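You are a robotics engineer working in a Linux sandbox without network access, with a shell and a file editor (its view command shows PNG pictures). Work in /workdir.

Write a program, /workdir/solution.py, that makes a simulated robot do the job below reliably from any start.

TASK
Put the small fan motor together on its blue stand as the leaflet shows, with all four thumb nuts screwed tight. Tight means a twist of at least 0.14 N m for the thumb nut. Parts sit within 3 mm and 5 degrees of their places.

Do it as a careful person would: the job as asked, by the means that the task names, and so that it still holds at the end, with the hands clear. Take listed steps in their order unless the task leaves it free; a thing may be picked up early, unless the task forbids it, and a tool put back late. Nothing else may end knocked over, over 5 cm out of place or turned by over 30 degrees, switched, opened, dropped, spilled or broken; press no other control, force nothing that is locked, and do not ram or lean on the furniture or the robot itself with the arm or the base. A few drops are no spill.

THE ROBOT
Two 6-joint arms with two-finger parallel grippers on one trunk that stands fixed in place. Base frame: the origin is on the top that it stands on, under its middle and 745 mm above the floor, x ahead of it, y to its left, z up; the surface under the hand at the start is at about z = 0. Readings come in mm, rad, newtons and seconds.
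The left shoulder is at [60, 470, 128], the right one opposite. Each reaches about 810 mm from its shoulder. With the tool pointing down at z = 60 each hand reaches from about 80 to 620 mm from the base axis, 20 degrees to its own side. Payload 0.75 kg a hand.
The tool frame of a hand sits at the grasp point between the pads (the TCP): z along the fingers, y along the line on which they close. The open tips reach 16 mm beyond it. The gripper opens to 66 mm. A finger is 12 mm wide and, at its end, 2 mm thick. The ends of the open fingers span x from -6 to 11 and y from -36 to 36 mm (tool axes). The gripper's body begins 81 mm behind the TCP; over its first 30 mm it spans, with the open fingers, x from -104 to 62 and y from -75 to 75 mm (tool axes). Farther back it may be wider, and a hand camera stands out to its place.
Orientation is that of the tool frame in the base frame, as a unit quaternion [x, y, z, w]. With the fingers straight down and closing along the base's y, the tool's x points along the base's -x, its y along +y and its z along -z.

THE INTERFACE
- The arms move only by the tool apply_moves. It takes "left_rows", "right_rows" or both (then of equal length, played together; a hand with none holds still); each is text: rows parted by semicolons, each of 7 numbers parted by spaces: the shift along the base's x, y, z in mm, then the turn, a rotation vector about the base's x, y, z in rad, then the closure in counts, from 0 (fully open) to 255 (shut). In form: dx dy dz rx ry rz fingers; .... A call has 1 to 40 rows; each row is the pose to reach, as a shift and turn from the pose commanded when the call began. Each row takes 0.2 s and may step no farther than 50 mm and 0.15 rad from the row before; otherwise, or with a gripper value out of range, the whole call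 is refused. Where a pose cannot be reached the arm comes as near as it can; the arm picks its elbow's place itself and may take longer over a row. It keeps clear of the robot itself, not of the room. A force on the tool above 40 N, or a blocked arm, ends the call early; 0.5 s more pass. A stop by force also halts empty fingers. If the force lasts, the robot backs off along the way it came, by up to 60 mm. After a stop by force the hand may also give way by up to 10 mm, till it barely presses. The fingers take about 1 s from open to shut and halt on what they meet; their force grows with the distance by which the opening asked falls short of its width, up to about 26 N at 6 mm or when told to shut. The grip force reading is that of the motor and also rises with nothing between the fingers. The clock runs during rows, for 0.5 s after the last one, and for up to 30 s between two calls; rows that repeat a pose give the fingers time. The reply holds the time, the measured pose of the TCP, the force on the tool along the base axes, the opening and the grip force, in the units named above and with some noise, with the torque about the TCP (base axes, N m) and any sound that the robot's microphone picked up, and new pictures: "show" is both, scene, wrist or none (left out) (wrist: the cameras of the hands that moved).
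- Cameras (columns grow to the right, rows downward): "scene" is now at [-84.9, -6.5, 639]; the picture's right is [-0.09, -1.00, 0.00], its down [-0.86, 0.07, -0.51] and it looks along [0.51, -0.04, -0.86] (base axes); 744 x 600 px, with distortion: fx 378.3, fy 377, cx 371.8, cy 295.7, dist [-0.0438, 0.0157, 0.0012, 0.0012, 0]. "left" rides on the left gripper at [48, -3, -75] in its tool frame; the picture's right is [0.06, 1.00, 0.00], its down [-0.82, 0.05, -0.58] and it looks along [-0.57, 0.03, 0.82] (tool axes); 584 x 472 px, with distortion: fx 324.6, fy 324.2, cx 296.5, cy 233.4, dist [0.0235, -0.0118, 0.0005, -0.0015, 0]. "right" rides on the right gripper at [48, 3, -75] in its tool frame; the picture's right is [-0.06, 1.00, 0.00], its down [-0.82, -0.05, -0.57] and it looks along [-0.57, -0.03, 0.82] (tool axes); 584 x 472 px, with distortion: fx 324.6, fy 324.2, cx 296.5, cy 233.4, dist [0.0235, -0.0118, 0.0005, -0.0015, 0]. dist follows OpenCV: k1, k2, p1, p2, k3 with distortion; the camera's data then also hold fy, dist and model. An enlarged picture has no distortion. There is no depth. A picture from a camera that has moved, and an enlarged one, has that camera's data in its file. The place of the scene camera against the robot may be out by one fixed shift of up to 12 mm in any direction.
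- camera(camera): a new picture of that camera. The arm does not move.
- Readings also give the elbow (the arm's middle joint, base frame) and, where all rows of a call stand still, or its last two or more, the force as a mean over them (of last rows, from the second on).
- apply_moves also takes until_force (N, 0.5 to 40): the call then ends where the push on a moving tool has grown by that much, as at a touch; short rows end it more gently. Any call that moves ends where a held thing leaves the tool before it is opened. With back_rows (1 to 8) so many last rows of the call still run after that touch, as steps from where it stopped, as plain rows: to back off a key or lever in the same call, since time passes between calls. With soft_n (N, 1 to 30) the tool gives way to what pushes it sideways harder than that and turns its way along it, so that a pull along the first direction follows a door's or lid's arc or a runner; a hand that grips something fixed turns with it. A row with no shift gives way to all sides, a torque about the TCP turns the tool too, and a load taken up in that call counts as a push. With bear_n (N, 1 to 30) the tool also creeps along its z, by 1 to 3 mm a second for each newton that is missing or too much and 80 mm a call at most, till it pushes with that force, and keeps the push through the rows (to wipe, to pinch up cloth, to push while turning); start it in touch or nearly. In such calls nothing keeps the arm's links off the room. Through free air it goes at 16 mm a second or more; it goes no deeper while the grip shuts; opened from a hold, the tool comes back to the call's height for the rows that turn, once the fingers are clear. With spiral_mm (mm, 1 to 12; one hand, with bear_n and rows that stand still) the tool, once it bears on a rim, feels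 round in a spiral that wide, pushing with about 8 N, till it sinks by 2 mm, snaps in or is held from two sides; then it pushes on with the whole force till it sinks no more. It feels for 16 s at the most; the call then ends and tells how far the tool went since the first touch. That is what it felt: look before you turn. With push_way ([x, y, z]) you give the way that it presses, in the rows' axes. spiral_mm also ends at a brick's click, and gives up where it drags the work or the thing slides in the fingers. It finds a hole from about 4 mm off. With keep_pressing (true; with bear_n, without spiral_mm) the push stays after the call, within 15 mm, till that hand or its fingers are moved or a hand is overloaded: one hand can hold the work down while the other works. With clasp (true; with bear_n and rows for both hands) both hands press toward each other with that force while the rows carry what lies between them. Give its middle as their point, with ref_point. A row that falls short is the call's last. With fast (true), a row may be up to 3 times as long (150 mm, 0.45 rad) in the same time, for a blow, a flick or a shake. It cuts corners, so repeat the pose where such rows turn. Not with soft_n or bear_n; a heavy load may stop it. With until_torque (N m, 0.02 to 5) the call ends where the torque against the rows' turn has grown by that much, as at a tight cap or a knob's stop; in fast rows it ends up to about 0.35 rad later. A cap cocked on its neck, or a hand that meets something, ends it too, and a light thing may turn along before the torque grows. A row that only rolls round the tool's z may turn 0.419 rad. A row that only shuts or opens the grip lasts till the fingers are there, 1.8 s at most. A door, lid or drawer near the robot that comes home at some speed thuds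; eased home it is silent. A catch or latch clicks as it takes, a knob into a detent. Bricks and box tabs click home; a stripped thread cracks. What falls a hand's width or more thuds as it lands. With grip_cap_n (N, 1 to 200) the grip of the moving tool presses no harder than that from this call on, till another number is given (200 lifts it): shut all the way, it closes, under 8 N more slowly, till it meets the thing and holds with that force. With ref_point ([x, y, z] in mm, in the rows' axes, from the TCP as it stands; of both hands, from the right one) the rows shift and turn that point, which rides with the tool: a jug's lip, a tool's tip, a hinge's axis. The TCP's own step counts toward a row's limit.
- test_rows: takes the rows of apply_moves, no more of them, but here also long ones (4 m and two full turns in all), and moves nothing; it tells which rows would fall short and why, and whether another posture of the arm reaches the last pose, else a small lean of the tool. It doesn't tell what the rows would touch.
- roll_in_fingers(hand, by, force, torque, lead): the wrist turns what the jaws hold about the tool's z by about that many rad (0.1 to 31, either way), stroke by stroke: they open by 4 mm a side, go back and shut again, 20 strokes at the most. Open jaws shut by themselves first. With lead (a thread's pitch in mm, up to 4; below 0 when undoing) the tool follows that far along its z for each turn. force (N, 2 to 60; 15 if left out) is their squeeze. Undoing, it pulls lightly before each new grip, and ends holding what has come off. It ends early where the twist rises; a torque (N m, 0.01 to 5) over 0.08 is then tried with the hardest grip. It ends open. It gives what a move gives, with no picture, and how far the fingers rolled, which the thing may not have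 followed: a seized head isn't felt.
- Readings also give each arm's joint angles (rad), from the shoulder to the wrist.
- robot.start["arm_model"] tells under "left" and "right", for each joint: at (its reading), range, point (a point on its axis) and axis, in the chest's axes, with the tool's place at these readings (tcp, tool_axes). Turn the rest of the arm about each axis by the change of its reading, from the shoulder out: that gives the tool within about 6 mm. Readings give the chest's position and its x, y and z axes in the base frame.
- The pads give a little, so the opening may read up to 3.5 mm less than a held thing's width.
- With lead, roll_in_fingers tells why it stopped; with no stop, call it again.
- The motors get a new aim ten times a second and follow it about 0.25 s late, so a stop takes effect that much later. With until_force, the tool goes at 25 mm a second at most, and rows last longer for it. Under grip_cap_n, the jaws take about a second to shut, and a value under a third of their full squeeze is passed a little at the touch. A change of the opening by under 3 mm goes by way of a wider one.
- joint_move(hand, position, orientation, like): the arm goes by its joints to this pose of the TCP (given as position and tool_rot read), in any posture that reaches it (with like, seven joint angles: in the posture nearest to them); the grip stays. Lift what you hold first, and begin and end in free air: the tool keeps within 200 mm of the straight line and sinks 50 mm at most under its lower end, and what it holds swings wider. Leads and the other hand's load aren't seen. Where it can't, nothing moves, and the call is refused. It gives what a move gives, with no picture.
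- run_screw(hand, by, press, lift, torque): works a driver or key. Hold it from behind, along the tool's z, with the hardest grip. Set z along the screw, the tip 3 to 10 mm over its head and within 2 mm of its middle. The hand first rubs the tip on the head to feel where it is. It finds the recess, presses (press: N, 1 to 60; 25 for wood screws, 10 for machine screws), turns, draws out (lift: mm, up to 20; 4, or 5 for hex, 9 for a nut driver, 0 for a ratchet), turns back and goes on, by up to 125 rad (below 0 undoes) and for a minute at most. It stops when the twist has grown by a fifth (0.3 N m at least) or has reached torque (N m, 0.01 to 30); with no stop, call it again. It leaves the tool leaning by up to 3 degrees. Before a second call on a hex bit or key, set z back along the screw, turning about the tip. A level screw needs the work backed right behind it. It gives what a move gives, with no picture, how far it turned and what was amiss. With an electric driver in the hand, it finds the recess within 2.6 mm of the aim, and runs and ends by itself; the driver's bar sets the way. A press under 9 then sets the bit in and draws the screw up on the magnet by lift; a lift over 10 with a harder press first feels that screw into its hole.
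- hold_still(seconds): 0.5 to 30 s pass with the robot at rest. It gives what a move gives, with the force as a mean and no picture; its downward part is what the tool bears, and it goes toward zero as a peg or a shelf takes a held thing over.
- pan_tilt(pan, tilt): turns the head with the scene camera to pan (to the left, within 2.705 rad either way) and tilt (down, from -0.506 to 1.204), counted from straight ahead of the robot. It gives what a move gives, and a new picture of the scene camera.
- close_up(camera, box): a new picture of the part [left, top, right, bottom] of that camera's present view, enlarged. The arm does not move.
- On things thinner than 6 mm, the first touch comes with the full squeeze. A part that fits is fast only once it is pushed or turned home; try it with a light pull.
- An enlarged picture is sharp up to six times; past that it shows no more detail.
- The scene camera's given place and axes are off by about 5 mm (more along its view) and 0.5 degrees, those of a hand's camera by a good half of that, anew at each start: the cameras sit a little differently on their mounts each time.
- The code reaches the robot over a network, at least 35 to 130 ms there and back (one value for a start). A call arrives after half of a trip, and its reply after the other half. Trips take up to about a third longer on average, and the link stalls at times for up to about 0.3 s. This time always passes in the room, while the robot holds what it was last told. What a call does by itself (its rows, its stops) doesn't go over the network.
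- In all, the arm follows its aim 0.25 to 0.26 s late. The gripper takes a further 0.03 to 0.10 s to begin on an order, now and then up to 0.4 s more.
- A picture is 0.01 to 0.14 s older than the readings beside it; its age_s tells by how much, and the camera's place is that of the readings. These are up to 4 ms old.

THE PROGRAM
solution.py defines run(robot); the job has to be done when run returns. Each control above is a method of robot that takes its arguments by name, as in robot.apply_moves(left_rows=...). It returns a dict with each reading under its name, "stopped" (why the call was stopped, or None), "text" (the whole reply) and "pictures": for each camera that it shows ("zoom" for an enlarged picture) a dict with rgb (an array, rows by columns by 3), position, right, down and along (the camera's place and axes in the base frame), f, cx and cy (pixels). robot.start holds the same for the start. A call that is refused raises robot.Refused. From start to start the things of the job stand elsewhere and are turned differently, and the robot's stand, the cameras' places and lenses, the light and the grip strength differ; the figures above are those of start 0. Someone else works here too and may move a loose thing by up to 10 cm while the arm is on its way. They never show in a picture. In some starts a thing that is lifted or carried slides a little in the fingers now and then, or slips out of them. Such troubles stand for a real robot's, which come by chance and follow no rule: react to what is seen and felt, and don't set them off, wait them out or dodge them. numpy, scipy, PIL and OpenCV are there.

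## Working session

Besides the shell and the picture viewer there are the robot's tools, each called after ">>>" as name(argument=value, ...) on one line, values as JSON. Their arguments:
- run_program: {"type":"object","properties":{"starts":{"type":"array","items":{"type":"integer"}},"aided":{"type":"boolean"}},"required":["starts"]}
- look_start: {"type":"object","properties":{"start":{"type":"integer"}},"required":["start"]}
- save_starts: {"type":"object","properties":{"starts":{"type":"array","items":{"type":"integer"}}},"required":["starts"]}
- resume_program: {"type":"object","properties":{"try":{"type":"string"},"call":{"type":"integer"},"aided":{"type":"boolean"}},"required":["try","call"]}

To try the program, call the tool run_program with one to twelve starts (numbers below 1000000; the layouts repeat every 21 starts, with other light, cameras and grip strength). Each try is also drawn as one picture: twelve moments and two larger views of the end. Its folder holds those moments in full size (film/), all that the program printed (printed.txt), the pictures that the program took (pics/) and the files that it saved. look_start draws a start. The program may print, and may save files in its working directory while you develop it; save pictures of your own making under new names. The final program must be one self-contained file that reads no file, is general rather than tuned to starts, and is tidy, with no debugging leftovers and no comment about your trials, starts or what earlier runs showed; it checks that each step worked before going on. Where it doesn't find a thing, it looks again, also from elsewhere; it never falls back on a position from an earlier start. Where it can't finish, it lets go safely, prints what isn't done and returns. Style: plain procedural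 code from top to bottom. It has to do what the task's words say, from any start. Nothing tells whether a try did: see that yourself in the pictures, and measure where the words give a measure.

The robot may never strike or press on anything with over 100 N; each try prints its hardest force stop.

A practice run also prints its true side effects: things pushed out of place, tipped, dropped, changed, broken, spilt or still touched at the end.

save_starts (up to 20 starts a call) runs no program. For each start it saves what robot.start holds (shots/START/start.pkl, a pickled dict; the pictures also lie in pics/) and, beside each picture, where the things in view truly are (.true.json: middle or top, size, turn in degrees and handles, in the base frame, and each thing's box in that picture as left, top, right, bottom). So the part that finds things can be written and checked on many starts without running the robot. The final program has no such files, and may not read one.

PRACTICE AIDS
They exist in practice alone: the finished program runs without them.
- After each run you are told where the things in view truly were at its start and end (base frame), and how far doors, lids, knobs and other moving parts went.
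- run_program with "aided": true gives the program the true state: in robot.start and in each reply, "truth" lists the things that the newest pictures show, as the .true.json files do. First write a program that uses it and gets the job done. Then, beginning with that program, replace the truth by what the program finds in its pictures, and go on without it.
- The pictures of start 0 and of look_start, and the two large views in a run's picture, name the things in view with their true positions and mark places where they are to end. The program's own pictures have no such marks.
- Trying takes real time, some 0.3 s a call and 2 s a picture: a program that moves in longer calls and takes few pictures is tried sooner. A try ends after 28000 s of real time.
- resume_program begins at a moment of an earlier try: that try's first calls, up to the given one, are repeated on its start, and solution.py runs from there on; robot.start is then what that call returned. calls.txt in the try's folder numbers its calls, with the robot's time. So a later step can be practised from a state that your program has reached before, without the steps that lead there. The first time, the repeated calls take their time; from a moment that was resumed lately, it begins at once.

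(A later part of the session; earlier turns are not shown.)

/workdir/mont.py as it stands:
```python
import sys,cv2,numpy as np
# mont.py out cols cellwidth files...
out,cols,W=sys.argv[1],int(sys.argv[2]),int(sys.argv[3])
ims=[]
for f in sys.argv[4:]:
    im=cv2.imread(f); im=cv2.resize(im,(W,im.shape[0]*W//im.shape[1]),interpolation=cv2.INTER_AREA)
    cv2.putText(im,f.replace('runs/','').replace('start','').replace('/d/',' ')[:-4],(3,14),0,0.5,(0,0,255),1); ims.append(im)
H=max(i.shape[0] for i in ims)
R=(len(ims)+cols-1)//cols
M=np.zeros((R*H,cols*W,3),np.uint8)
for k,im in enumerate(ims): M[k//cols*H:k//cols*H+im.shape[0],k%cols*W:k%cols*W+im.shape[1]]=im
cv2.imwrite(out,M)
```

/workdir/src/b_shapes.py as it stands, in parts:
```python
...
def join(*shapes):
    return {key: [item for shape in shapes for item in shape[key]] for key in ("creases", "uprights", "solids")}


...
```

>>> run_program(starts=[524,525,526,527,528,529,530,531,532,533,534,535])

```text
start 524: the program ran to its end; ended at 1563 s after 1199 calls; force stops 0; side effects: none; picture: runs/050_start524/film.png
truly, at the start (base frame, mm): bronze bush middle [457.0, 348.0, 16.0], turned 130.0 degrees; felt oil ring middle [313.0, -38.0, 14.0], turned -23.0 degrees; bronze bush middle [327.0, 264.0, 16.0], turned -126.0 degrees; felt oil ring middle [478.0, 107.0, 14.0], turned 55.0 degrees; copper wound stator middle [258.0, 448.0, 17.0], turned 100.0 degrees; rotor middle [443.0, -201.0, 68.0], turned -27.0 degrees; shaft spacer middle [189.0, 107.0, 5.0], turned -140.0 degrees; end bell middle [443.0, 207.0, 18.0], turned 117.0 degrees; round vented cover middle [156.0, -110.0, 13.0], turned -166.0 degrees; thumb nut middle [278.0, -208.0, 20.0], turned -124.0 degrees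; thumb nut middle [367.0, -204.0, 20.0], turned -61.0 degrees; thumb nut middle [259.0, 114.0, 20.0], turned -56.0 degrees; thumb nut middle [235.0, 23.0, 20.0], turned -90.0 degrees; motor stand middle [353.0, 70.0, 68.0], turned -90.0 degrees; motor parts board middle [363.0, 70.0, 13.0], turned -90.0 degrees; motor leaflet middle [613.0, 70.0, 133.0], turned -90.0 degrees
truly, at the end (base frame, mm): felt oil ring middle [354.0, 70.0, 52.0], turned 2.0 degrees; bronze bush middle [353.0, 70.0, 108.0], turned -170.0 degrees; felt oil ring middle [354.0, 70.0, 109.0], turned 87.0 degrees; copper wound stator middle [353.0, 70.0, 77.0], turned 0.0 degrees; rotor middle [353.0, 70.0, 103.0], turned 5.0 degrees; end bell middle [353.0, 70.0, 96.0], turned 90.0 degrees; round vented cover middle [354.0, 70.0, 118.0], turned -90.0 degrees; thumb nut middle [378.0, 46.0, 130.0], turned 45.0 degrees; thumb nut middle [330.0, 46.0, 130.0], turned 111.0 degrees; thumb nut middle [329.0, 94.0, 130.0], turned 67.0 degrees; thumb nut middle [377.0, 94.0, 130.0], turned 95.0 degrees; yellow t-shirt middle [311.0, 608.0, 32.0], its own corners (two of the hem, then the upper outer ends) [[290.0, 665.0, 1.0], [337.0, 615.0, 1.0], [301.0, 502.0, 4.0], [275.0, 580.0, 1.0]], the middle of its top edge [278.0, 593.0, 59.0], 18% lying open
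Nut tightened to about 0.20 N m.
Nut tightened to about 0.20 N m.
Nut tightened to about 0.20 N m.
Nut tightened to about 0.20 N m.
The motor is together and its four nuts are tight.

start 525: the program ran to its end; ended at 1713 s after 1246 calls; force stops 0; side effects: none; picture: runs/050_start525/film.png
truly, at the start (base frame, mm): bronze bush middle [421.0, 113.0, 16.0], turned 125.0 degrees; felt oil ring middle [482.0, 20.0, 14.0], turned -1.0 degrees; bronze bush middle [459.0, 61.0, 16.0], turned 116.0 degrees; felt oil ring middle [261.0, 268.0, 14.0], turned -4.0 degrees; copper wound stator middle [278.0, 175.0, 26.0], turned 3.0 degrees; rotor middle [178.0, -207.0, 59.0], turned 99.0 degrees; shaft spacer middle [452.0, 359.0, 5.0], turned 79.0 degrees; end bell middle [101.0, 72.0, 9.0], turned 11.0 degrees; round vented cover middle [479.0, -285.0, 19.0], turned -72.0 degrees; thumb nut middle [275.0, 90.0, 20.0], turned 87.0 degrees; thumb nut middle [489.0, -110.0, 20.0], turned 100.0 degrees; thumb nut middle [292.0, -235.0, 20.0], turned -117.0 degrees; thumb nut middle [446.0, -29.0, 20.0], turned 162.0 degrees; motor stand middle [353.0, 20.0, 68.0], turned -90.0 degrees; yellow t-shirt middle [311.0, 558.0, 32.0], its own corners (two of the hem, then the upper outer ends) [[290.0, 615.0, 1.0], [337.0, 565.0, 1.0], [301.0, 452.0, 4.0], [275.0, 530.0, 1.0]], the middle of its top edge [278.0, 543.0, 59.0], 18% lying open; motor parts board middle [363.0, 20.0, 13.0], turned -90.0 degrees
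truly, at the end (base frame, mm): bronze bush middle [353.0, 20.0, 108.0], turned 158.0 degrees; felt oil ring middle [353.0, 20.0, 109.0], turned -50.0 degrees; copper wound stator middle [353.0, 20.0, 77.0], turned 0.0 degrees; rotor middle [353.0, 20.0, 103.0], turned 81.0 degrees; shaft spacer middle [353.0, 20.0, 92.0], turned 20.0 degrees; end bell middle [353.0, 20.0, 96.0], turned 0.0 degrees; round vented cover middle [354.0, 20.0, 118.0], turned 0.0 degrees; thumb nut middle [329.0, 44.0, 130.0], turned 160.0 degrees; thumb nut middle [377.0, 44.0, 130.0], turned -93.0 degrees; thumb nut middle [329.0, -4.0, 130.0], turned 22.0 degrees; thumb nut middle [377.0, -4.0, 130.0], turned -132.0 degrees; yellow t-shirt middle [311.0, 558.0, 32.0], its own corners (two of the hem, then the upper outer ends) [[290.0, 615.0, 1.0], [337.0, 565.0, 1.0], [301.0, 452.0, 4.0], [275.0, 530.0, 1.0]], the middle of its top edge [278.0, 543.0, 59.0], 18% lying open
Nut tightened to about 0.20 N m.
Nut tightened to about 0.20 N m.
Nut tightened to about 0.20 N m.
Nut tightened to about 0.20 N m.
The motor is together and its four nuts are tight.

start 526: the program ran to its end; ended at 1680 s after 1269 calls; force stops 0; side effects: none; picture: runs/050_start526/film.png
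truly, at the start (base frame, mm): bronze bush middle [514.0, 309.0, 7.0], turned 89.0 degrees; felt oil ring middle [349.0, 176.0, 14.0], turned -47.0 degrees; bronze bush middle [261.0, -80.0, 16.0], turned 45.0 degrees; felt oil ring middle [245.0, -16.0, 14.0], turned -10.0 degrees; copper wound stator middle [393.0, 401.0, 22.0], turned -170.0 degrees; rotor middle [193.0, 93.0, 59.0], turned -33.0 degrees; shaft spacer middle [257.0, 369.0, 14.0], turned 178.0 degrees; end bell middle [482.0, 401.0, 14.0], turned -101.0 degrees; round vented cover middle [242.0, -218.0, 22.0], turned 85.0 degrees; thumb nut middle [321.0, -200.0, 20.0], turned 5.0 degrees; thumb nut middle [423.0, -210.0, 20.0], turned -32.0 degrees; thumb nut middle [180.0, 163.0, 11.0], turned -145.0 degrees; thumb nut middle [379.0, -153.0, 20.0], turned -111.0 degrees; motor stand middle [353.0, 70.0, 68.0], turned -90.0 degrees; motor parts board middle [363.0, 70.0, 13.0], turned -90.0 degrees; motor leaflet middle [630.0, 193.0, 133.0], turned -90.0 degrees
truly, at the end (base frame, mm): bronze bush middle [354.0, 70.0, 108.0], turned -126.0 degrees; felt oil ring middle [353.0, 69.0, 109.0], turned -31.0 degrees; copper wound stator middle [353.0, 70.0, 77.0], turned 90.0 degrees; rotor middle [353.0, 70.0, 103.0], turned -8.0 degrees; shaft spacer middle [353.0, 70.0, 92.0], turned 124.0 degrees; end bell middle [353.0, 70.0, 96.0], turned 90.0 degrees; round vented cover middle [354.0, 70.0, 118.0], turned 0.0 degrees; thumb nut middle [329.0, 46.0, 130.0], turned -170.0 degrees; thumb nut middle [377.0, 46.0, 130.0], turned 148.0 degrees; thumb nut middle [377.0, 94.0, 130.0], turned -6.0 degrees; thumb nut middle [329.0, 94.0, 130.0], turned 66.0 degrees; yellow t-shirt middle [311.0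, 608.0, 32.0], its own corners (two of the hem, then the upper outer ends) [[290.0, 665.0, 1.0], [337.0, 615.0, 1.0], [301.0, 502.0, 4.0], [275.0, 580.0, 1.0]], the middle of its top edge [278.0, 593.0, 59.0], 18% lying open
Nut tightened to about 0.20 N m.
Nut tightened to about 0.20 N m.
Nut tightened to about 0.20 N m.
Nut tightened to about 0.20 N m.
The motor is together and its four nuts are tight.

start 527: the program ran to its end; ended at 1914 s after 1407 calls; force stops 0; side effects: none; picture: runs/050_start527/film.png
truly, at the start (base frame, mm): bronze bush middle [471.0, -70.0, 16.0], turned -131.0 degrees; felt oil ring middle [401.0, 188.0, 14.0], turned 92.0 degrees; bronze bush middle [442.0, -150.0, 16.0], turned 85.0 degrees; felt oil ring middle [333.0, -84.0, 14.0], turned 41.0 degrees; copper wound stator middle [154.0, 331.0, 17.0], turned -179.0 degrees; rotor middle [188.0, -15.0, 59.0], turned -79.0 degrees; shaft spacer middle [481.0, 29.0, 14.0], turned -13.0 degrees; end bell middle [209.0, 203.0, 14.0], turned -5.0 degrees; round vented cover middle [433.0, -287.0, 20.0], turned -80.0 degrees; thumb nut middle [446.0, 24.0, 20.0], turned 136.0 degrees; thumb nut middle [269.0, -17.0, 20.0], turned 54.0 degrees; thumb nut middle [410.0, -120.0, 20.0], turned 1.0 degrees; thumb nut middle [139.0, 37.0, 11.0], turned -141.0 degrees; motor stand middle [353.0, 20.0, 68.0], turned -90.0 degrees; motor parts board middle [363.0, 20.0, 13.0], turned -90.0 degrees; motor leaflet middle [627.0, 38.0, 133.0], turned -91.0 degrees
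truly, at the end (base frame, mm): felt oil ring middle [354.0, 19.0, 52.0], turned -121.0 degrees; bronze bush middle [353.0, 19.0, 108.0], turned 53.0 degrees; felt oil ring middle [353.0, 19.0, 109.0], turned 10.0 degrees; copper wound stator middle [354.0, 19.0, 77.0], turned -1.0 degrees; rotor middle [354.0, 19.0, 103.0], turned -68.0 degrees; shaft spacer middle [354.0, 19.0, 92.0], turned 17.0 degrees; end bell middle [353.0, 19.0, 96.0], turned -1.0 degrees; round vented cover middle [354.0, 19.0, 118.0], turned -1.0 degrees; thumb nut middle [377.0, -6.0, 130.0], turned 30.0 degrees; thumb nut middle [378.0, 42.0, 130.0], turned 149.0 degrees; thumb nut middle [329.0, -4.0, 130.0], turned -176.0 degrees; thumb nut middle [330.0, 44.0, 130.0], turned -9.0 degrees; yellow t-shirt middle [311.0, 558.0, 32.0], its own corners (two of the hem, then the upper outer ends) [[290.0, 615.0, 1.0], [337.0, 565.0, 1.0], [301.0, 452.0, 4.0], [275.0, 530.0, 1.0]], the middle of its top edge [278.0, 543.0, 59.0], 18% lying open; green shorts middle [600.0, 515.0, 31.0], its own corners (two of the hem, then the upper outer ends) [[638.0, 484.0, 1.0], [675.0, 581.0, 2.0], [484.0, 580.0, 2.0], [559.0, 461.0, 2.0]], the middle of its top edge [500.0, 428.0, 1.0], 22% lying open
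Setback: the ring has moved
Nut tightened to about 0.20 N m.
Nut tightened to about 0.18 N m.
Nut tightened to about 0.18 N m.
Nut tightened to about 0.18 N m.
The motor is together and its four nuts are tight.

start 528: the program ran to its end; ended at 2355 s after 1801 calls; force stops 0; side effects: none; picture: runs/050_start528/film.png
truly, at the start (base frame, mm): bronze bush middle [169.0, 96.0, 7.0], turned -70.0 degrees; felt oil ring middle [169.0, 155.0, 5.0], turned -114.0 degrees; bronze bush middle [141.0, 18.0, 7.0], turned -38.0 degrees; felt oil ring middle [441.0, -84.0, 14.0], turned 45.0 degrees; copper wound stator middle [421.0, 250.0, 26.0], turned 68.0 degrees; rotor middle [268.0, 102.0, 68.0], turned 98.0 degrees; shaft spacer middle [287.0, 355.0, 5.0], turned 65.0 degrees; end bell middle [509.0, 282.0, 14.0], turned 167.0 degrees; round vented cover middle [403.0, -210.0, 22.0], turned -179.0 degrees; thumb nut middle [261.0, -267.0, 20.0], turned -146.0 degrees; thumb nut middle [383.0, -130.0, 20.0], turned -62.0 degrees; thumb nut middle [483.0, 92.0, 20.0], turned -160.0 degrees; thumb nut middle [360.0, -81.0, 20.0], turned 46.0 degrees; motor stand middle [353.0, 20.0, 68.0], turned -90.0 degrees; motor parts board middle [363.0, 20.0, 13.0], turned -90.0 degrees; motor leaflet middle [616.0, 3.0, 133.0], turned -91.0 degrees
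truly, at the end (base frame, mm): felt oil ring middle [354.0, 20.0, 109.0], turned 0.0 degrees; copper wound stator middle [354.0, 20.0, 77.0], turned 0.0 degrees; rotor middle [354.0, 21.0, 103.0], turned 94.0 degrees; shaft spacer middle [354.0, 21.0, 92.0], turned -15.0 degrees; end bell middle [354.0, 20.0, 96.0], turned 180.0 degrees; round vented cover middle [353.0, 20.0, 118.0], turned 180.0 degrees; thumb nut middle [378.0, 45.0, 130.0], turned 50.0 degrees; thumb nut middle [329.0, -3.0, 130.0], turned 66.0 degrees; thumb nut middle [330.0, 45.0, 130.0], turned -25.0 degrees; thumb nut middle [377.0, -3.0, 130.0], turned 156.0 degrees; yellow t-shirt middle [311.0, 558.0, 32.0], its own corners (two of the hem, then the upper outer ends) [[290.0, 615.0, 1.0], [337.0, 565.0, 1.0], [301.0, 452.0, 4.0], [275.0, 530.0, 1.0]], the middle of its top edge [278.0, 543.0, 59.0], 18% lying open
Setback: the stator has moved
Nut tightened to about 0.20 N m.
Setback: the fingers don't get round a nut
Nut tightened to about 0.17 N m.
Setback: the nut is not properly in the fingers
Nut tightened to about 0.17 N m.
Nut tightened to about 0.17 N m.
The motor is together and its four nuts are tight.

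start 529: the program ran to its end; ended at 1760 s after 1328 calls; force stops 0; side effects: none; picture: runs/050_start529/film.png
truly, at the start (base frame, mm): bronze bush middle [229.0, 35.0, 16.0], turned 130.0 degrees; felt oil ring middle [479.0, 254.0, 14.0], turned -85.0 degrees; bronze bush middle [321.0, 285.0, 16.0], turned -17.0 degrees; felt oil ring middle [458.0, 37.0, 14.0], turned 138.0 degrees; copper wound stator middle [350.0, -67.0, 26.0], turned 140.0 degrees; rotor middle [475.0, 150.0, 68.0], turned -95.0 degrees; shaft spacer middle [181.0, 209.0, 5.0], turned 142.0 degrees; end bell middle [320.0, 406.0, 14.0], turned 1.0 degrees; round vented cover middle [510.0, -215.0, 18.0], turned 52.0 degrees; thumb nut middle [334.0, -220.0, 20.0], turned 0.0 degrees; thumb nut middle [195.0, -124.0, 11.0], turned 86.0 degrees; thumb nut middle [264.0, 148.0, 20.0], turned -123.0 degrees; thumb nut middle [282.0, -99.0, 20.0], turned -24.0 degrees; motor stand middle [353.0, 70.0, 68.0], turned -90.0 degrees; motor parts board middle [363.0, 70.0, 13.0], turned -90.0 degrees; motor leaflet middle [615.0, 91.0, 133.0], turned -89.0 degrees
truly, at the end (base frame, mm): felt oil ring middle [353.0, 70.0, 109.0], turned -100.0 degrees; bronze bush middle [353.0, 70.0, 108.0], turned 0.0 degrees; copper wound stator middle [354.0, 70.0, 77.0], turned 90.0 degrees; rotor middle [353.0, 70.0, 103.0], turned -112.0 degrees; end bell middle [353.0, 70.0, 96.0], turned -90.0 degrees; round vented cover middle [353.0, 69.0, 118.0], turned 90.0 degrees; thumb nut middle [329.0, 46.0, 130.0], turned 169.0 degrees; thumb nut middle [377.0, 46.0, 130.0], turned -133.0 degrees; thumb nut middle [330.0, 94.0, 130.0], turned -57.0 degrees; thumb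 nut middle [378.0, 94.0, 130.0], turned 147.0 degrees; yellow t-shirt middle [311.0, 608.0, 32.0], its own corners (two of the hem, then the upper outer ends) [[290.0, 665.0, 1.0], [337.0, 615.0, 1.0], [301.0, 502.0, 4.0], [275.0, 580.0, 1.0]], the middle of its top edge [278.0, 593.0, 59.0], 18% lying open
Setback: the nut has moved
Nut tightened to about 0.20 N m.
Nut tightened to about 0.20 N m.
Nut tightened to about 0.20 N m.
Nut tightened to about 0.20 N m.
The motor is together and its four nuts are tight.

start 530: the program ran to its end; ended at 2003 s after 1445 calls; force stops 0; side effects: none; picture: runs/050_start530/film.png
truly, at the start (base frame, mm): bronze bush middle [169.0, 144.0, 7.0], turned -13.0 degrees; felt oil ring middle [245.0, -4.0, 14.0], turned -105.0 degrees; bronze bush middle [281.0, 307.0, 16.0], turned -161.0 degrees; felt oil ring middle [364.0, 195.0, 14.0], turned 46.0 degrees; copper wound stator middle [371.0, 435.0, 17.0], turned -35.0 degrees; rotor middle [462.0, 26.0, 68.0], turned 63.0 degrees; shaft spacer middle [208.0, 365.0, 5.0], turned -4.0 degrees; end bell middle [249.0, 194.0, 18.0], turned -110.0 degrees; round vented cover middle [330.0, -249.0, 19.0], turned -68.0 degrees; thumb nut middle [164.0, -133.0, 11.0], turned -5.0 degrees; thumb nut middle [418.0, -279.0, 11.0], turned 118.0 degrees; thumb nut middle [485.0, 118.0, 20.0], turned -167.0 degrees; thumb nut middle [160.0, -56.0, 11.0], turned -77.0 degrees; motor stand middle [353.0, 70.0, 68.0], turned -90.0 degrees; motor parts board middle [363.0, 70.0, 13.0], turned -90.0 degrees; yellow t-shirt middle [311.0, 608.0, 32.0], its own corners (two of the hem, then the upper outer ends) [[290.0, 665.0, 1.0], [337.0, 615.0, 1.0],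 [301.0, 502.0, 4.0], [275.0, 580.0, 1.0]], the middle of its top edge [278.0, 593.0, 59.0], 18% lying open
truly, at the end (base frame, mm): bronze bush middle [354.0, 71.0, 108.0], turned -150.0 degrees; felt oil ring middle [354.0, 71.0, 52.0], turned 78.0 degrees; copper wound stator middle [355.0, 71.0, 77.0], turned -90.0 degrees; rotor middle [354.0, 71.0, 103.0], turned 53.0 degrees; end bell middle [355.0, 72.0, 96.0], turned -180.0 degrees; round vented cover middle [354.0, 72.0, 118.0], turned -180.0 degrees; thumb nut middle [331.0, 47.0, 130.0], turned 138.0 degrees; thumb nut middle [379.0, 96.0, 130.0], turned -43.0 degrees; thumb nut middle [379.0, 48.0, 130.0], turned -36.0 degrees; thumb nut middle [331.0, 95.0, 130.0], turned 66.0 degrees; yellow t-shirt middle [311.0, 608.0, 32.0], its own corners (two of the hem, then the upper outer ends) [[290.0, 665.0, 1.0], [337.0, 615.0, 1.0], [301.0, 502.0, 4.0], [275.0, 580.0, 1.0]], the middle of its top edge [278.0, 593.0, 59.0], 18% lying open
Setback: the cover doesn't go on
Nut tightened to about 0.20 N m.
Nut tightened to about 0.20 N m.
Nut tightened to about 0.20 N m.
Setback: the nut is not where it was seen
Nut tightened to about 0.20 N m.
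The motor is together and its four nuts are tight.

start 531: the program ran to its end; ended at 1627 s after 1255 calls; force stops 0; side effects: none; picture: runs/050_start531/film.png
truly, at the start (base frame, mm): bronze bush middle [460.0, 91.0, 16.0], turned 20.0 degrees; felt oil ring middle [171.0, -59.0, 5.0], turned -4.0 degrees; bronze bush middle [178.0, 361.0, 7.0], turned 10.0 degrees; felt oil ring middle [413.0, 406.0, 5.0], turned 84.0 degrees; copper wound stator middle [374.0, 166.0, 26.0], turned 80.0 degrees; rotor middle [403.0, -157.0, 68.0], turned 0.0 degrees; shaft spacer middle [242.0, 11.0, 14.0], turned 105.0 degrees; end bell middle [218.0, 217.0, 14.0], turned 3.0 degrees; round vented cover middle [335.0, -287.0, 22.0], turned -145.0 degrees; thumb nut middle [444.0, -66.0, 20.0], turned 63.0 degrees; thumb nut middle [476.0, -237.0, 20.0], turned 24.0 degrees; thumb nut middle [182.0, 29.0, 11.0], turned 130.0 degrees; thumb nut middle [486.0, 42.0, 20.0], turned -147.0 degrees; motor stand middle [353.0, 20.0, 68.0], turned -90.0 degrees; motor parts board middle [363.0, 20.0, 13.0], turned -90.0 degrees; motor leaflet middle [619.0, -30.0, 133.0], turned -88.0 degrees
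truly, at the end (base frame, mm): bronze bush middle [353.0, 20.0, 50.0], turned 51.0 degrees; felt oil ring middle [353.0, 20.0, 52.0], turned -155.0 degrees; copper wound stator middle [353.0, 20.0, 77.0], turned 0.0 degrees; rotor middle [353.0, 20.0, 103.0], turned 14.0 degrees; end bell middle [353.0, 20.0, 96.0], turned -1.0 degrees; round vented cover middle [354.0, 20.0, 118.0], turned -90.0 degrees; thumb nut middle [377.0, 44.0, 130.0], turned -66.0 degrees; thumb nut middle [329.0, -4.0, 130.0], turned 165.0 degrees; thumb nut middle [329.0, 44.0, 130.0], turned -92.0 degrees; thumb nut middle [377.0, -4.0, 130.0], turned -52.0 degrees; yellow t-shirt middle [311.0, 558.0, 32.0], its own corners (two of the hem, then the upper outer ends) [[290.0, 615.0, 1.0], [337.0, 565.0, 1.0], [301.0, 452.0, 4.0], [275.0, 530.0, 1.0]], the middle of its top edge [278.0, 543.0, 59.0], 18% lying open
Setback: the ring has moved
Nut tightened to about 0.20 N m.
Nut tightened to about 0.20 N m.
Nut tightened to about 0.20 N m.
Setback: the nut is not where it was seen
Nut tightened to about 0.20 N m.
The motor is together and its four nuts are tight.

start 532: the program ran to its end; ended at 1832 s after 1267 calls; force stops 0; side effects: none; picture: runs/050_start532/film.png
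truly, at the start (base frame, mm): bronze bush middle [177.0, 214.0, 7.0], turned 27.0 degrees; felt oil ring middle [248.0, 140.0, 14.0], turned -74.0 degrees; bronze bush middle [386.0, 411.0, 7.0], turned 135.0 degrees; felt oil ring middle [180.0, 170.0, 5.0], turned 110.0 degrees; copper wound stator middle [549.0, 288.0, 17.0], turned 135.0 degrees; rotor middle [181.0, -83.0, 59.0], turned -174.0 degrees; shaft spacer middle [264.0, 39.0, 14.0], turned -37.0 degrees; end bell middle [396.0, 319.0, 14.0], turned 10.0 degrees; round vented cover middle [406.0, -243.0, 22.0], turned -22.0 degrees; thumb nut middle [216.0, -115.0, 9.0], turned 107.0 degrees; thumb nut middle [170.0, -231.0, 11.0], turned -26.0 degrees; thumb nut middle [246.0, -221.0, 20.0], turned 81.0 degrees; thumb nut middle [321.0, -265.0, 20.0], turned 104.0 degrees; motor stand middle [353.0, 20.0, 68.0], turned -90.0 degrees; motor parts board middle [363.0, 20.0, 13.0], turned -90.0 degrees; motor leaflet middle [616.0, 0.0, 133.0], turned -89.0 degrees
truly, at the end (base frame, mm): bronze bush middle [355.0, 19.0, 108.0], turned 119.0 degrees; copper wound stator middle [354.0, 19.0, 77.0], turned 178.0 degrees; rotor middle [354.0, 19.0, 103.0], turned 170.0 degrees; end bell middle [355.0, 19.0, 96.0], turned -92.0 degrees; round vented cover middle [355.0, 19.0, 118.0], turned -2.0 degrees; thumb nut middle [378.0, -6.0, 130.0], turned -83.0 degrees; thumb nut middle [330.0, -4.0, 130.0], turned 90.0 degrees; thumb nut middle [379.0, 42.0, 130.0], turned 157.0 degrees; thumb nut middle [331.0, 44.0, 130.0], turned -72.0 degrees; yellow t-shirt middle [311.0, 558.0, 32.0], its own corners (two of the hem, then the upper outer ends) [[290.0, 615.0, 1.0], [337.0, 565.0, 1.0], [301.0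, 452.0, 4.0], [275.0, 530.0, 1.0]], the middle of its top edge [278.0, 543.0, 59.0], 18% lying open
Nut tightened to about 0.20 N m.
Nut tightened to about 0.20 N m.
Nut tightened to about 0.20 N m.
Nut tightened to about 0.20 N m.
The motor is together and its four nuts are tight.

start 533: the program ran to its end; ended at 1826 s after 1418 calls; force stops 0; side effects: none; picture: runs/050_start533/film.png
truly, at the start (base frame, mm): bronze bush middle [176.0, 260.0, 7.0], turned 179.0 degrees; felt oil ring middle [432.0, 281.0, 14.0], turned 107.0 degrees; bronze bush middle [178.0, 153.0, 7.0], turned -42.0 degrees; felt oil ring middle [242.0, -21.0, 14.0], turned 35.0 degrees; copper wound stator middle [216.0, 89.0, 23.0], turned 113.0 degrees; rotor middle [469.0, 20.0, 68.0], turned 72.0 degrees; shaft spacer middle [551.0, 336.0, 5.0], turned -99.0 degrees; end bell middle [409.0, 416.0, 9.0], turned -168.0 degrees; round vented cover middle [259.0, -180.0, 22.0], turned 179.0 degrees; thumb nut middle [466.0, 128.0, 20.0], turned -126.0 degrees; thumb nut middle [316.0, 129.0, 20.0], turned -99.0 degrees; thumb nut middle [347.0, -94.0, 20.0], turned 39.0 degrees; thumb nut middle [149.0, 1.0, 11.0], turned 69.0 degrees; motor stand middle [353.0, 20.0, 68.0], turned -90.0 degrees; motor parts board middle [363.0, 20.0, 13.0], turned -90.0 degrees; motor leaflet middle [632.0, 5.0, 133.0], turned -90.0 degrees
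truly, at the end (base frame, mm): felt oil ring middle [353.0, 21.0, 52.0], turned -120.0 degrees; copper wound stator middle [353.0, 21.0, 77.0], turned 90.0 degrees; rotor middle [353.0, 21.0, 103.0], turned 65.0 degrees; shaft spacer middle [353.0, 21.0, 92.0], turned -120.0 degrees; end bell middle [353.0, 21.0, 96.0], turned 90.0 degrees; round vented cover middle [353.0, 21.0, 118.0], turned 180.0 degrees; thumb nut middle [377.0, 45.0, 130.0], turned -11.0 degrees; thumb nut middle [377.0, -3.0, 130.0], turned 95.0 degrees; thumb nut middle [329.0, -3.0, 130.0], turned -80.0 degrees; thumb nut middle [329.0, 45.0, 130.0], turned -158.0 degrees; yellow t-shirt middle [311.0, 558.0, 32.0], its own corners (two of the hem, then the upper outer ends) [[290.0, 615.0, 1.0], [337.0, 565.0, 1.0], [301.0, 452.0, 4.0], [275.0, 530.0, 1.0]], the middle of its top edge [278.0, 543.0, 59.0], 18% lying open; green shorts middle [601.0, 514.0, 31.0], its own corners (two of the hem, then the upper outer ends) [[638.0, 483.0, 1.0], [675.0, 580.0, 2.0], [484.0, 580.0, 2.0], [559.0, 461.0, 2.0]], the middle of its top edge [500.0, 428.0, 1.0], 22% lying open
Setback: the ring has moved
Nut tightened to about 0.17 N m.
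Nut tightened to about 0.16 N m.
Nut tightened to about 0.20 N m.
Nut tightened to about 0.20 N m.
The motor is together and its four nuts are tight.

start 534: the program ran to its end; ended at 1722 s after 1259 calls; force stops 0; side effects: none; picture: runs/050_start534/film.png
truly, at the start (base frame, mm): bronze bush middle [189.0, -109.0, 7.0], turned 70.0 degrees; felt oil ring middle [183.0, 217.0, 5.0], turned 48.0 degrees; bronze bush middle [352.0, -87.0, 16.0], turned -126.0 degrees; felt oil ring middle [223.0, 104.0, 11.0], turned -77.0 degrees; copper wound stator middle [464.0, 144.0, 26.0], turned 107.0 degrees; rotor middle [471.0, -254.0, 59.0], turned -94.0 degrees; shaft spacer middle [454.0, 303.0, 14.0], turned 78.0 degrees; end bell middle [254.0, 345.0, 18.0], turned -50.0 degrees; round vented cover middle [440.0, -137.0, 22.0], turned 96.0 degrees; thumb nut middle [484.0, -63.0, 20.0], turned -4.0 degrees; thumb nut middle [235.0, -9.0, 20.0], turned 167.0 degrees; thumb nut middle [127.0, -25.0, 11.0], turned -71.0 degrees; thumb nut middle [336.0, -260.0, 11.0], turned -70.0 degrees; motor stand middle [353.0, 70.0, 68.0], turned -90.0 degrees; motor parts board middle [363.0, 70.0, 13.0], turned -90.0 degrees; motor leaflet middle [622.0, 44.0, 133.0], turned -90.0 degrees
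truly, at the end (base frame, mm): bronze bush middle [353.0, 70.0, 50.0], turned -30.0 degrees; copper wound stator middle [353.0, 70.0, 77.0], turned 90.0 degrees; rotor middle [353.0, 70.0, 103.0], turned -67.0 degrees; shaft spacer middle [353.0, 70.0, 92.0], turned 30.0 degrees; end bell middle [353.0, 70.0, 96.0], turned -90.0 degrees; round vented cover middle [353.0, 70.0, 118.0], turned 90.0 degrees; thumb nut middle [377.0, 46.0, 130.0], turned 150.0 degrees; thumb nut middle [329.0, 94.0, 130.0], turned -63.0 degrees; thumb nut middle [329.0, 46.0, 130.0], turned 57.0 degrees; thumb nut middle [377.0, 94.0, 130.0], turned 131.0 degrees; yellow t-shirt middle [311.0, 608.0, 32.0], its own corners (two of the hem, then the upper outer ends) [[290.0, 665.0, 1.0], [337.0, 615.0, 1.0], [301.0, 502.0, 4.0], [275.0, 580.0, 1.0]], the middle of its top edge [278.0, 593.0, 59.0], 18% lying open
Setback: the bush has moved
Setback: stopped in row 14 (left hand): the held thing left the tool; the commanded pose is now the measured one
Nut tightened to about 0.20 N m.
Nut tightened to about 0.20 N m.
Nut tightened to about 0.20 N m.
Nut tightened to about 0.20 N m.
The motor is together and its four nuts are tight.

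start 535: the program ran to its end; ended at 1835 s after 1400 calls; force stops 0; side effects: none; picture: runs/050_start535/film.png
truly, at the start (base frame, mm): bronze bush middle [186.0, 121.0, 7.0], turned 42.0 degrees; felt oil ring middle [433.0, 278.0, 14.0], turned 124.0 degrees; bronze bush middle [433.0, 65.0, 16.0], turned 110.0 degrees; felt oil ring middle [330.0, 174.0, 14.0], turned -176.0 degrees; copper wound stator middle [403.0, 197.0, 26.0], turned -178.0 degrees; rotor middle [277.0, -120.0, 68.0], turned -94.0 degrees; shaft spacer middle [230.0, 80.0, 14.0], turned 166.0 degrees; end bell middle [384.0, 350.0, 14.0], turned 91.0 degrees; round vented cover middle [452.0, -282.0, 22.0], turned 31.0 degrees; thumb nut middle [284.0, -248.0, 20.0], turned 99.0 degrees; thumb nut middle [252.0, 159.0, 20.0], turned -170.0 degrees; thumb nut middle [322.0, -184.0, 20.0], turned 92.0 degrees; thumb nut middle [165.0, -199.0, 11.0], turned 173.0 degrees; motor stand middle [353.0, 20.0, 68.0], turned -90.0 degrees; motor parts board middle [363.0, 20.0, 13.0], turned -90.0 degrees; motor leaflet middle [623.0, 10.0, 133.0], turned -89.0 degrees
truly, at the end (base frame, mm): bronze bush middle [353.0, 20.0, 108.0], turned -158.0 degrees; felt oil ring middle [353.0, 21.0, 109.0], turned 170.0 degrees; copper wound stator middle [353.0, 21.0, 77.0], turned 90.0 degrees; rotor middle [353.0, 20.0, 103.0], turned -91.0 degrees; end bell middle [353.0, 21.0, 96.0], turned 0.0 degrees; round vented cover middle [353.0, 21.0, 118.0], turned 89.0 degrees; thumb nut middle [329.0, -3.0, 130.0], turned -126.0 degrees; thumb nut middle [329.0, 44.0, 130.0], turned -19.0 degrees; thumb nut middle [377.0, 44.0, 130.0], turned -99.0 degrees; thumb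 nut middle [377.0, -4.0, 130.0], turned -101.0 degrees; yellow t-shirt middle [311.0, 558.0, 32.0], its own corners (two of the hem, then the upper outer ends) [[290.0, 615.0, 1.0], [337.0, 565.0, 1.0], [301.0, 452.0, 4.0], [275.0, 530.0, 1.0]], the middle of its top edge [278.0, 543.0, 59.0], 18% lying open
Nut tightened to about 0.18 N m.
Nut tightened to about 0.16 N m.
Nut tightened to about 0.18 N m.
Nut tightened to about 0.16 N m.
The motor is together and its four nuts are tight.
```

```bash
cd /workdir && cp solution.py dev/final_050.py && cmp solution.py runs/050_start524/solution.py; ls runs/050_start524/film; head -5 runs/050_start524/calls.txt | cut -c1-200; for d in runs/050_*; do echo $d $(grep -ci "thud\|left the tool" $d/calls.txt); grep -i "thud\|left the tool" $d/calls.txt | cut -c1-200; done; F=""; for d in runs/050_*; do F="$F $(ls $d/pics/*.png | sort -V | tail -1)"; done; echo $F; python3 mont.py view/a.jpg 6 330 $F
```

```text
00_0s.png
01_46s.png
02_111s.png
03_166s.png
04_236s.png
05_372s.png
06_519s.png
07_791s.png
08_926s.png
09_1086s.png
10_1339s.png
11_1563s.png
1 2.4 s joint_move
2 4.4 s joint_move
3 5.6 s pan_tilt
4 5.7 s close_up
5 5.8 s close_up
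runs/050_start524 0
runs/050_start525 0
runs/050_start526 0
runs/050_start527 0
runs/050_start528 0
runs/050_start529 0
runs/050_start530 0
runs/050_start531 0
runs/050_start532 0
runs/050_start533 0
runs/050_start534 0
runs/050_start535 0
runs/050_start524/pics/1258_zoom.png runs/050_start525/pics/1307_zoom.png runs/050_start526/pics/1331_zoom.png runs/050_start527/pics/1468_zoom.png runs/050_start528/pics/1868_zoom.png runs/050_start529/pics/1389_zoom.png runs/050_start530/pics/1511_zoom.png runs/050_start531/pics/1316_zoom.png runs/050_start532/pics/1330_zoom.png runs/050_start533/pics/1478_zoom.png runs/050_start534/pics/1321_zoom.png runs/050_start535/pics/1463_zoom.png
```

View /workdir/view/a.jpg

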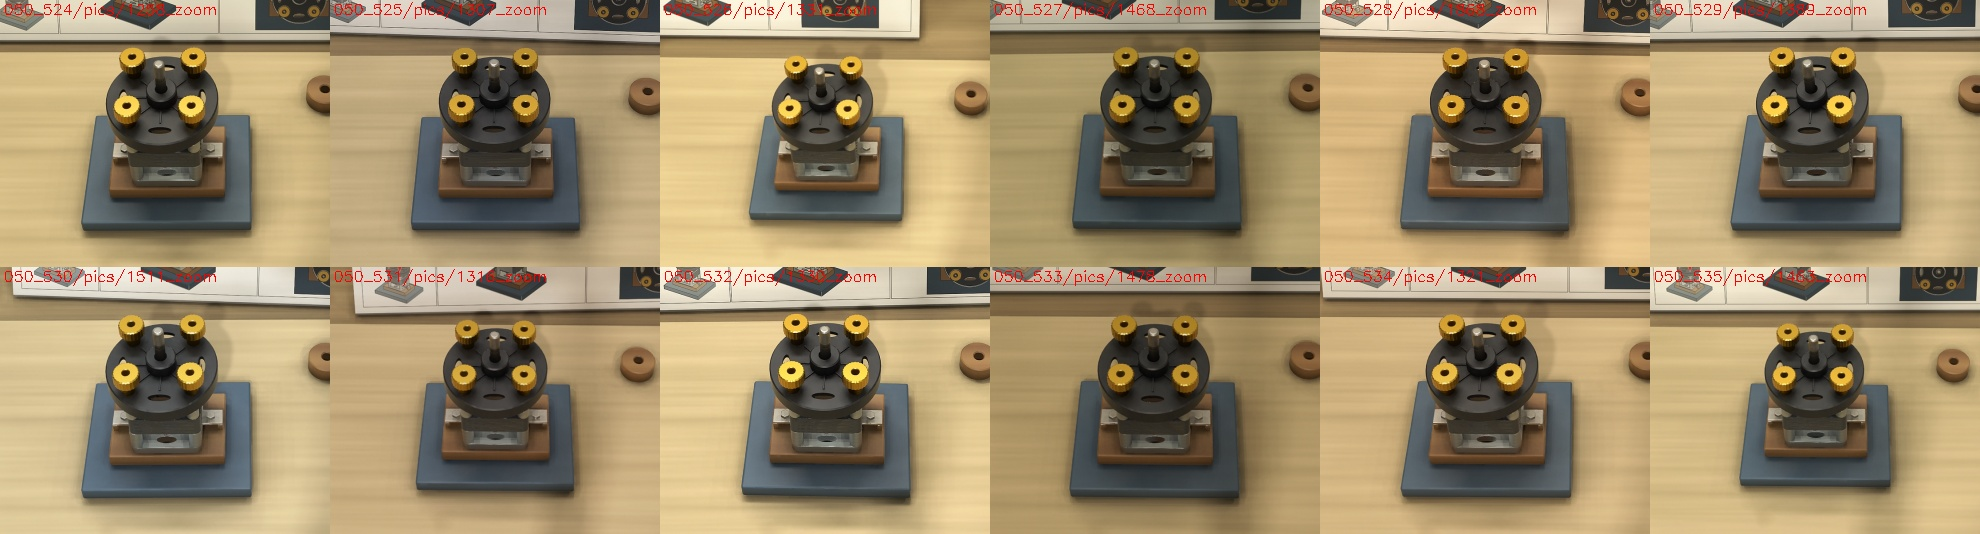

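View /workdir/runs/050_start528/film.png

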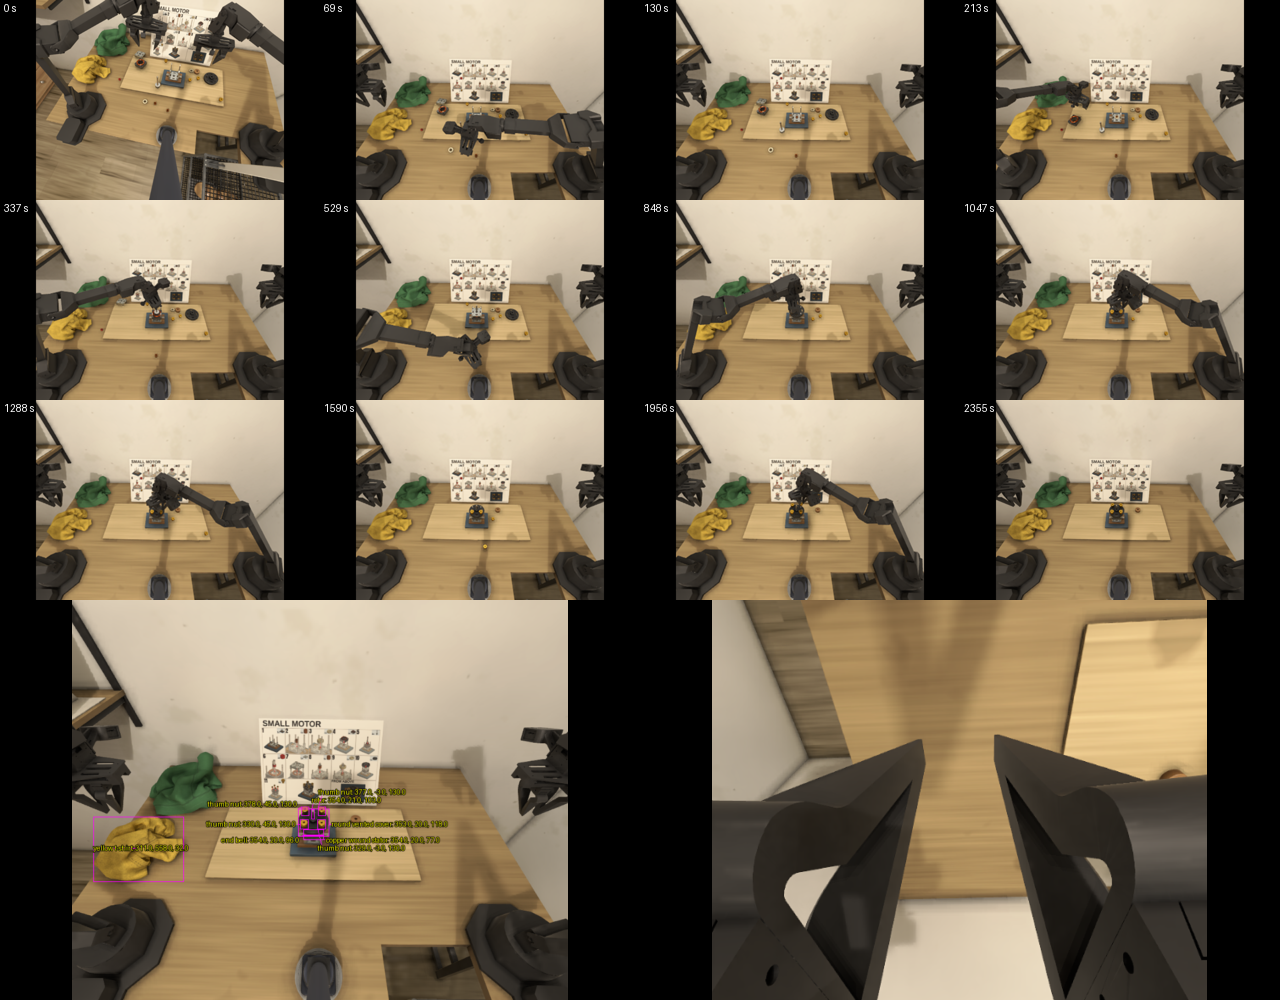

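```bash
cd /workdir && cat src/n_nut.py | grep -v "# DEV" | grep -n "properly\|get round" -B22 -A4 | head -90; grep -n "properly" src/*.py; python3 - <<'EOF'
import json,glob,os
d='runs/050_start528'
print(json.load(open(d+'/pics/1200_zoom.json')) if os.path.exists(d+'/pics/1200_zoom.json') else '')
L=[l.split() for l in open(d+'/calls.txt')]
run=0
for l in L:
    if l[3]=='close_up': run+=1
    else:
        if run>8: print(l[0],l[1],run,end=' | ')
        run=0
EOF
```

```text
28-    return seen, z + (seen - T)[2, 3]
29-
30-
31-def reach_back(cell, hand, step, z, leeway):
32-    """Lets go of a nut, swings back above it, where the fingers clear the shaft, and sinks round it again."""
33-    ease(cell, hand)
34-    set_fingers(cell, hand, 25, 3)
35-    for tries in range(5):
36-        above = (cell[hand]["drift"] @ home(cell, step, z + 24))[2, 3]
37-        if stroke(cell, hand, TIPS, above) < -4:
38-            stroke(cell, hand, TIPS, above + 5)
39-        roll_to(cell, hand, -FULL_ROLL)
40-        nut, z = see_nut(cell, hand, step, z)
41-        goal = frame(carry(nut, (13.2 + leeway) * EZ), rot(heading(tool_pose(cell, hand) @ TIPS) * EZ))
42-        steady(cell, hand, TIPS, goal, leeway / 2, False)
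43-        short = stroke(cell, hand, TIPS, goal[2, 3])
44-        cell[hand]["bias"][1] += np.clip(short, -6, 2) / 1100
45-        if short > leeway:
46-            short = stroke(cell, hand, TIPS, goal[2, 3] - 1)
47-        aside = norm((tool_pose(cell, hand) @ TIPS - goal)[:2, 3])
48-        if max(abs(short), 1.1 * aside) < leeway + 0.2 * tries:
49-            return z
50:    raise RuntimeError("the fingers don't get round a nut")
51-
52-
53-def run_down(cell, hand, checks, idle):
54-    """One stroke of the wrist, in so many parts. Tells whether the twist rose, as it does on the seat."""
src/k_motor.py:67:        raise RuntimeError("the %s is not properly in the fingers" % kind)
{'position': [-68.6, -0.2, 658.7], 'right': [-0.0017, -1.0, 0.0], 'down': [-0.7175, 0.0012, -0.6966], 'along': [0.6966, -0.0012, -0.7175], 'f': 1650.4, 'cx': 471.0, 'cy': -549.8, 'age_s': 0.052}
20 17.9 16 | 54 69.5 16 | 108 140.6 16 | 154 210.6 16 | 175 226.0 16 | 233 303.7 16 | 284 367.4 16 | 337 434.8 16 | 397 520.1 16 | 453 587.9 16 | 511 666.3 16 | 566 733.9 16 | 736 986.7 16 | 1019 1373.5 16 | 1150 1512.5 16 | 1186 1549.3 16 | 1227 1593.5 16 | 1457 1917.1 16 | 
```

```bash
cd /workdir && cat > dev/around.py <<'EOF'
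# around.py run firstcall lastcall step : hand pictures between two calls
import json,glob,os,sys
def pics(d,a,b):
    F=sorted(glob.glob('runs/'+d+'/pics/*_zoom.png'),key=lambda f:int(os.path.basename(f).split('_')[0]))
    C=[int(l.split()[0]) for l in open('runs/'+d+'/calls.txt') if l.split()[3]=='close_up']
    assert len(F)==len(C),(len(F),len(C))
    return [f for f,c in zip(F,C) if a<=c<=b and json.load(open(f[:-3]+'json'))['position'][2]<500]
def surveys(d):
    run=0;out=[]
    for l in [l.split() for l in open('runs/'+d+'/calls.txt')]:
        if l[3]=='close_up': run+=1
        else:
            if run>8: out.append(int(l[0]))
            run=0
    return out
EOF
python3 - <<'EOF'
exec(open('dev/around.py').read())
print(surveys('050_start534'),surveys('050_start530'))
F=pics('050_start528',1150,1227);print(len(F))
os.system('python3 mont.py view/a.jpg 8 240 '+' '.join(F[:24]))
EOF
```

```text
[20, 54, 75, 122, 167, 217, 271, 325, 365, 420, 473, 524, 581, 726, 876, 915, 1057, 1114] [20, 54, 127, 173, 223, 275, 357, 412, 483, 535, 711, 762, 907, 948, 1084, 1123, 1277, 1296]
10
```

View /workdir/view/a.jpg

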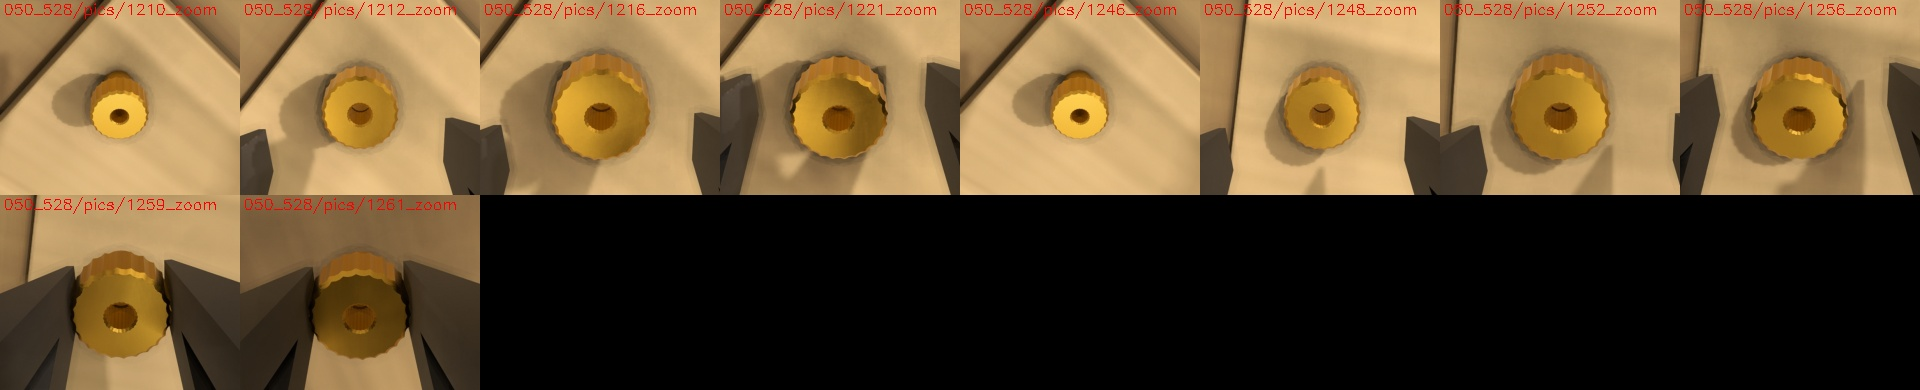

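```bash
cd /workdir && python3 - <<'EOF'
exec(open('dev/around.py').read())
A=pics('050_start534',325,380);B=pics('050_start530',535,762);print(len(A),len(B))
A=A[:8];B=B[:-8:max(1,(len(B)-8)//8)][:8]+B[-8:]
os.system('python3 mont.py view/a.jpg 8 240 '+' '.join(A+B))
EOF
grep -n "DEV\|open(\|pickle\|imwrite\|truth" solution.py; grep -n "^ *#" solution.py
```

```text
11 49
15:# ---------------------------------------------------------------- poses (4 x 4 matrices)
79:# ---------------------------------------------------------------- shapes
80:# A shape has creases (point, tangent, two face normals, bevel, weight), round uprights whose
81:# outline depends on the view (x, y, radius, foot, top, side) and convex solids (planes).
199:# ---------------------------------------------------------------- the motor's parts and the fingers
200:# Each part has its origin in the middle of its foot, with z up.
246:# For each part: its radius and height, into how many like turns it repeats (0: it is round), and its
247:# grip: the height of the finger tips, the opening before and after, and the favoured tilt in degrees.
258:# The leaflet's steps: the part, where it goes on the stand, the heights of its foot at which it has
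259:# to enter a hole or pass over a rod, and the height at which it is home.
294:# ---------------------------------------------------------------- fitting shapes to pictures
467:# ---------------------------------------------------------------- the arms' geometry
504:# ---------------------------------------------------------------- moving an arm
505:# "cell" holds the robot, its latest readings and all that is known of the arms and the things.
506:# An arm's errors are six joint offsets, a shift of its base, and a shift and turn of its camera.
690:# ---------------------------------------------------------------- fine moves
691:# The last millimetres are gone by the shoulder alone, on its arc, while friction locks the other
692:# joints. "held" is the frame that is to arrive, given in the tool's axes.
753:# ---------------------------------------------------------------- looking through a hand's camera
830:# ---------------------------------------------------------------- what is in the way
831:# Obstacles are points. A finger is a convex solid, given for a shut hand, and the hand's body is boxes.
853:# What a part can lie on at the motor: what has to be fitted for it, half its length and width, and its height.
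962:# ---------------------------------------------------------------- choosing hands and grips
963:# A grasp is the tool's pose in a part's axes; a grip is the part's pose in the tool's axes.
1167:# ---------------------------------------------------------------- recognising a loose part
1169:# The other leans, in degrees, at which a part can come to rest, and how many headings to try for each.
1263:# ---------------------------------------------------------------- seeing the motor and what a hand holds
1341:# ---------------------------------------------------------------- taking a part and setting it down
1460:# ---------------------------------------------------------------- putting a part on the motor
1462:# Offsets of the aim for one try after another, along and across the camera's line of sight.
1535:# ---------------------------------------------------------------- screwing a thumb nut down
1644:# ---------------------------------------------------------------- surveying the table
1646:# The things in the order in which they are looked for, and how wide and how clear a patch of colour each makes.
1948:# ---------------------------------------------------------------- the job
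```

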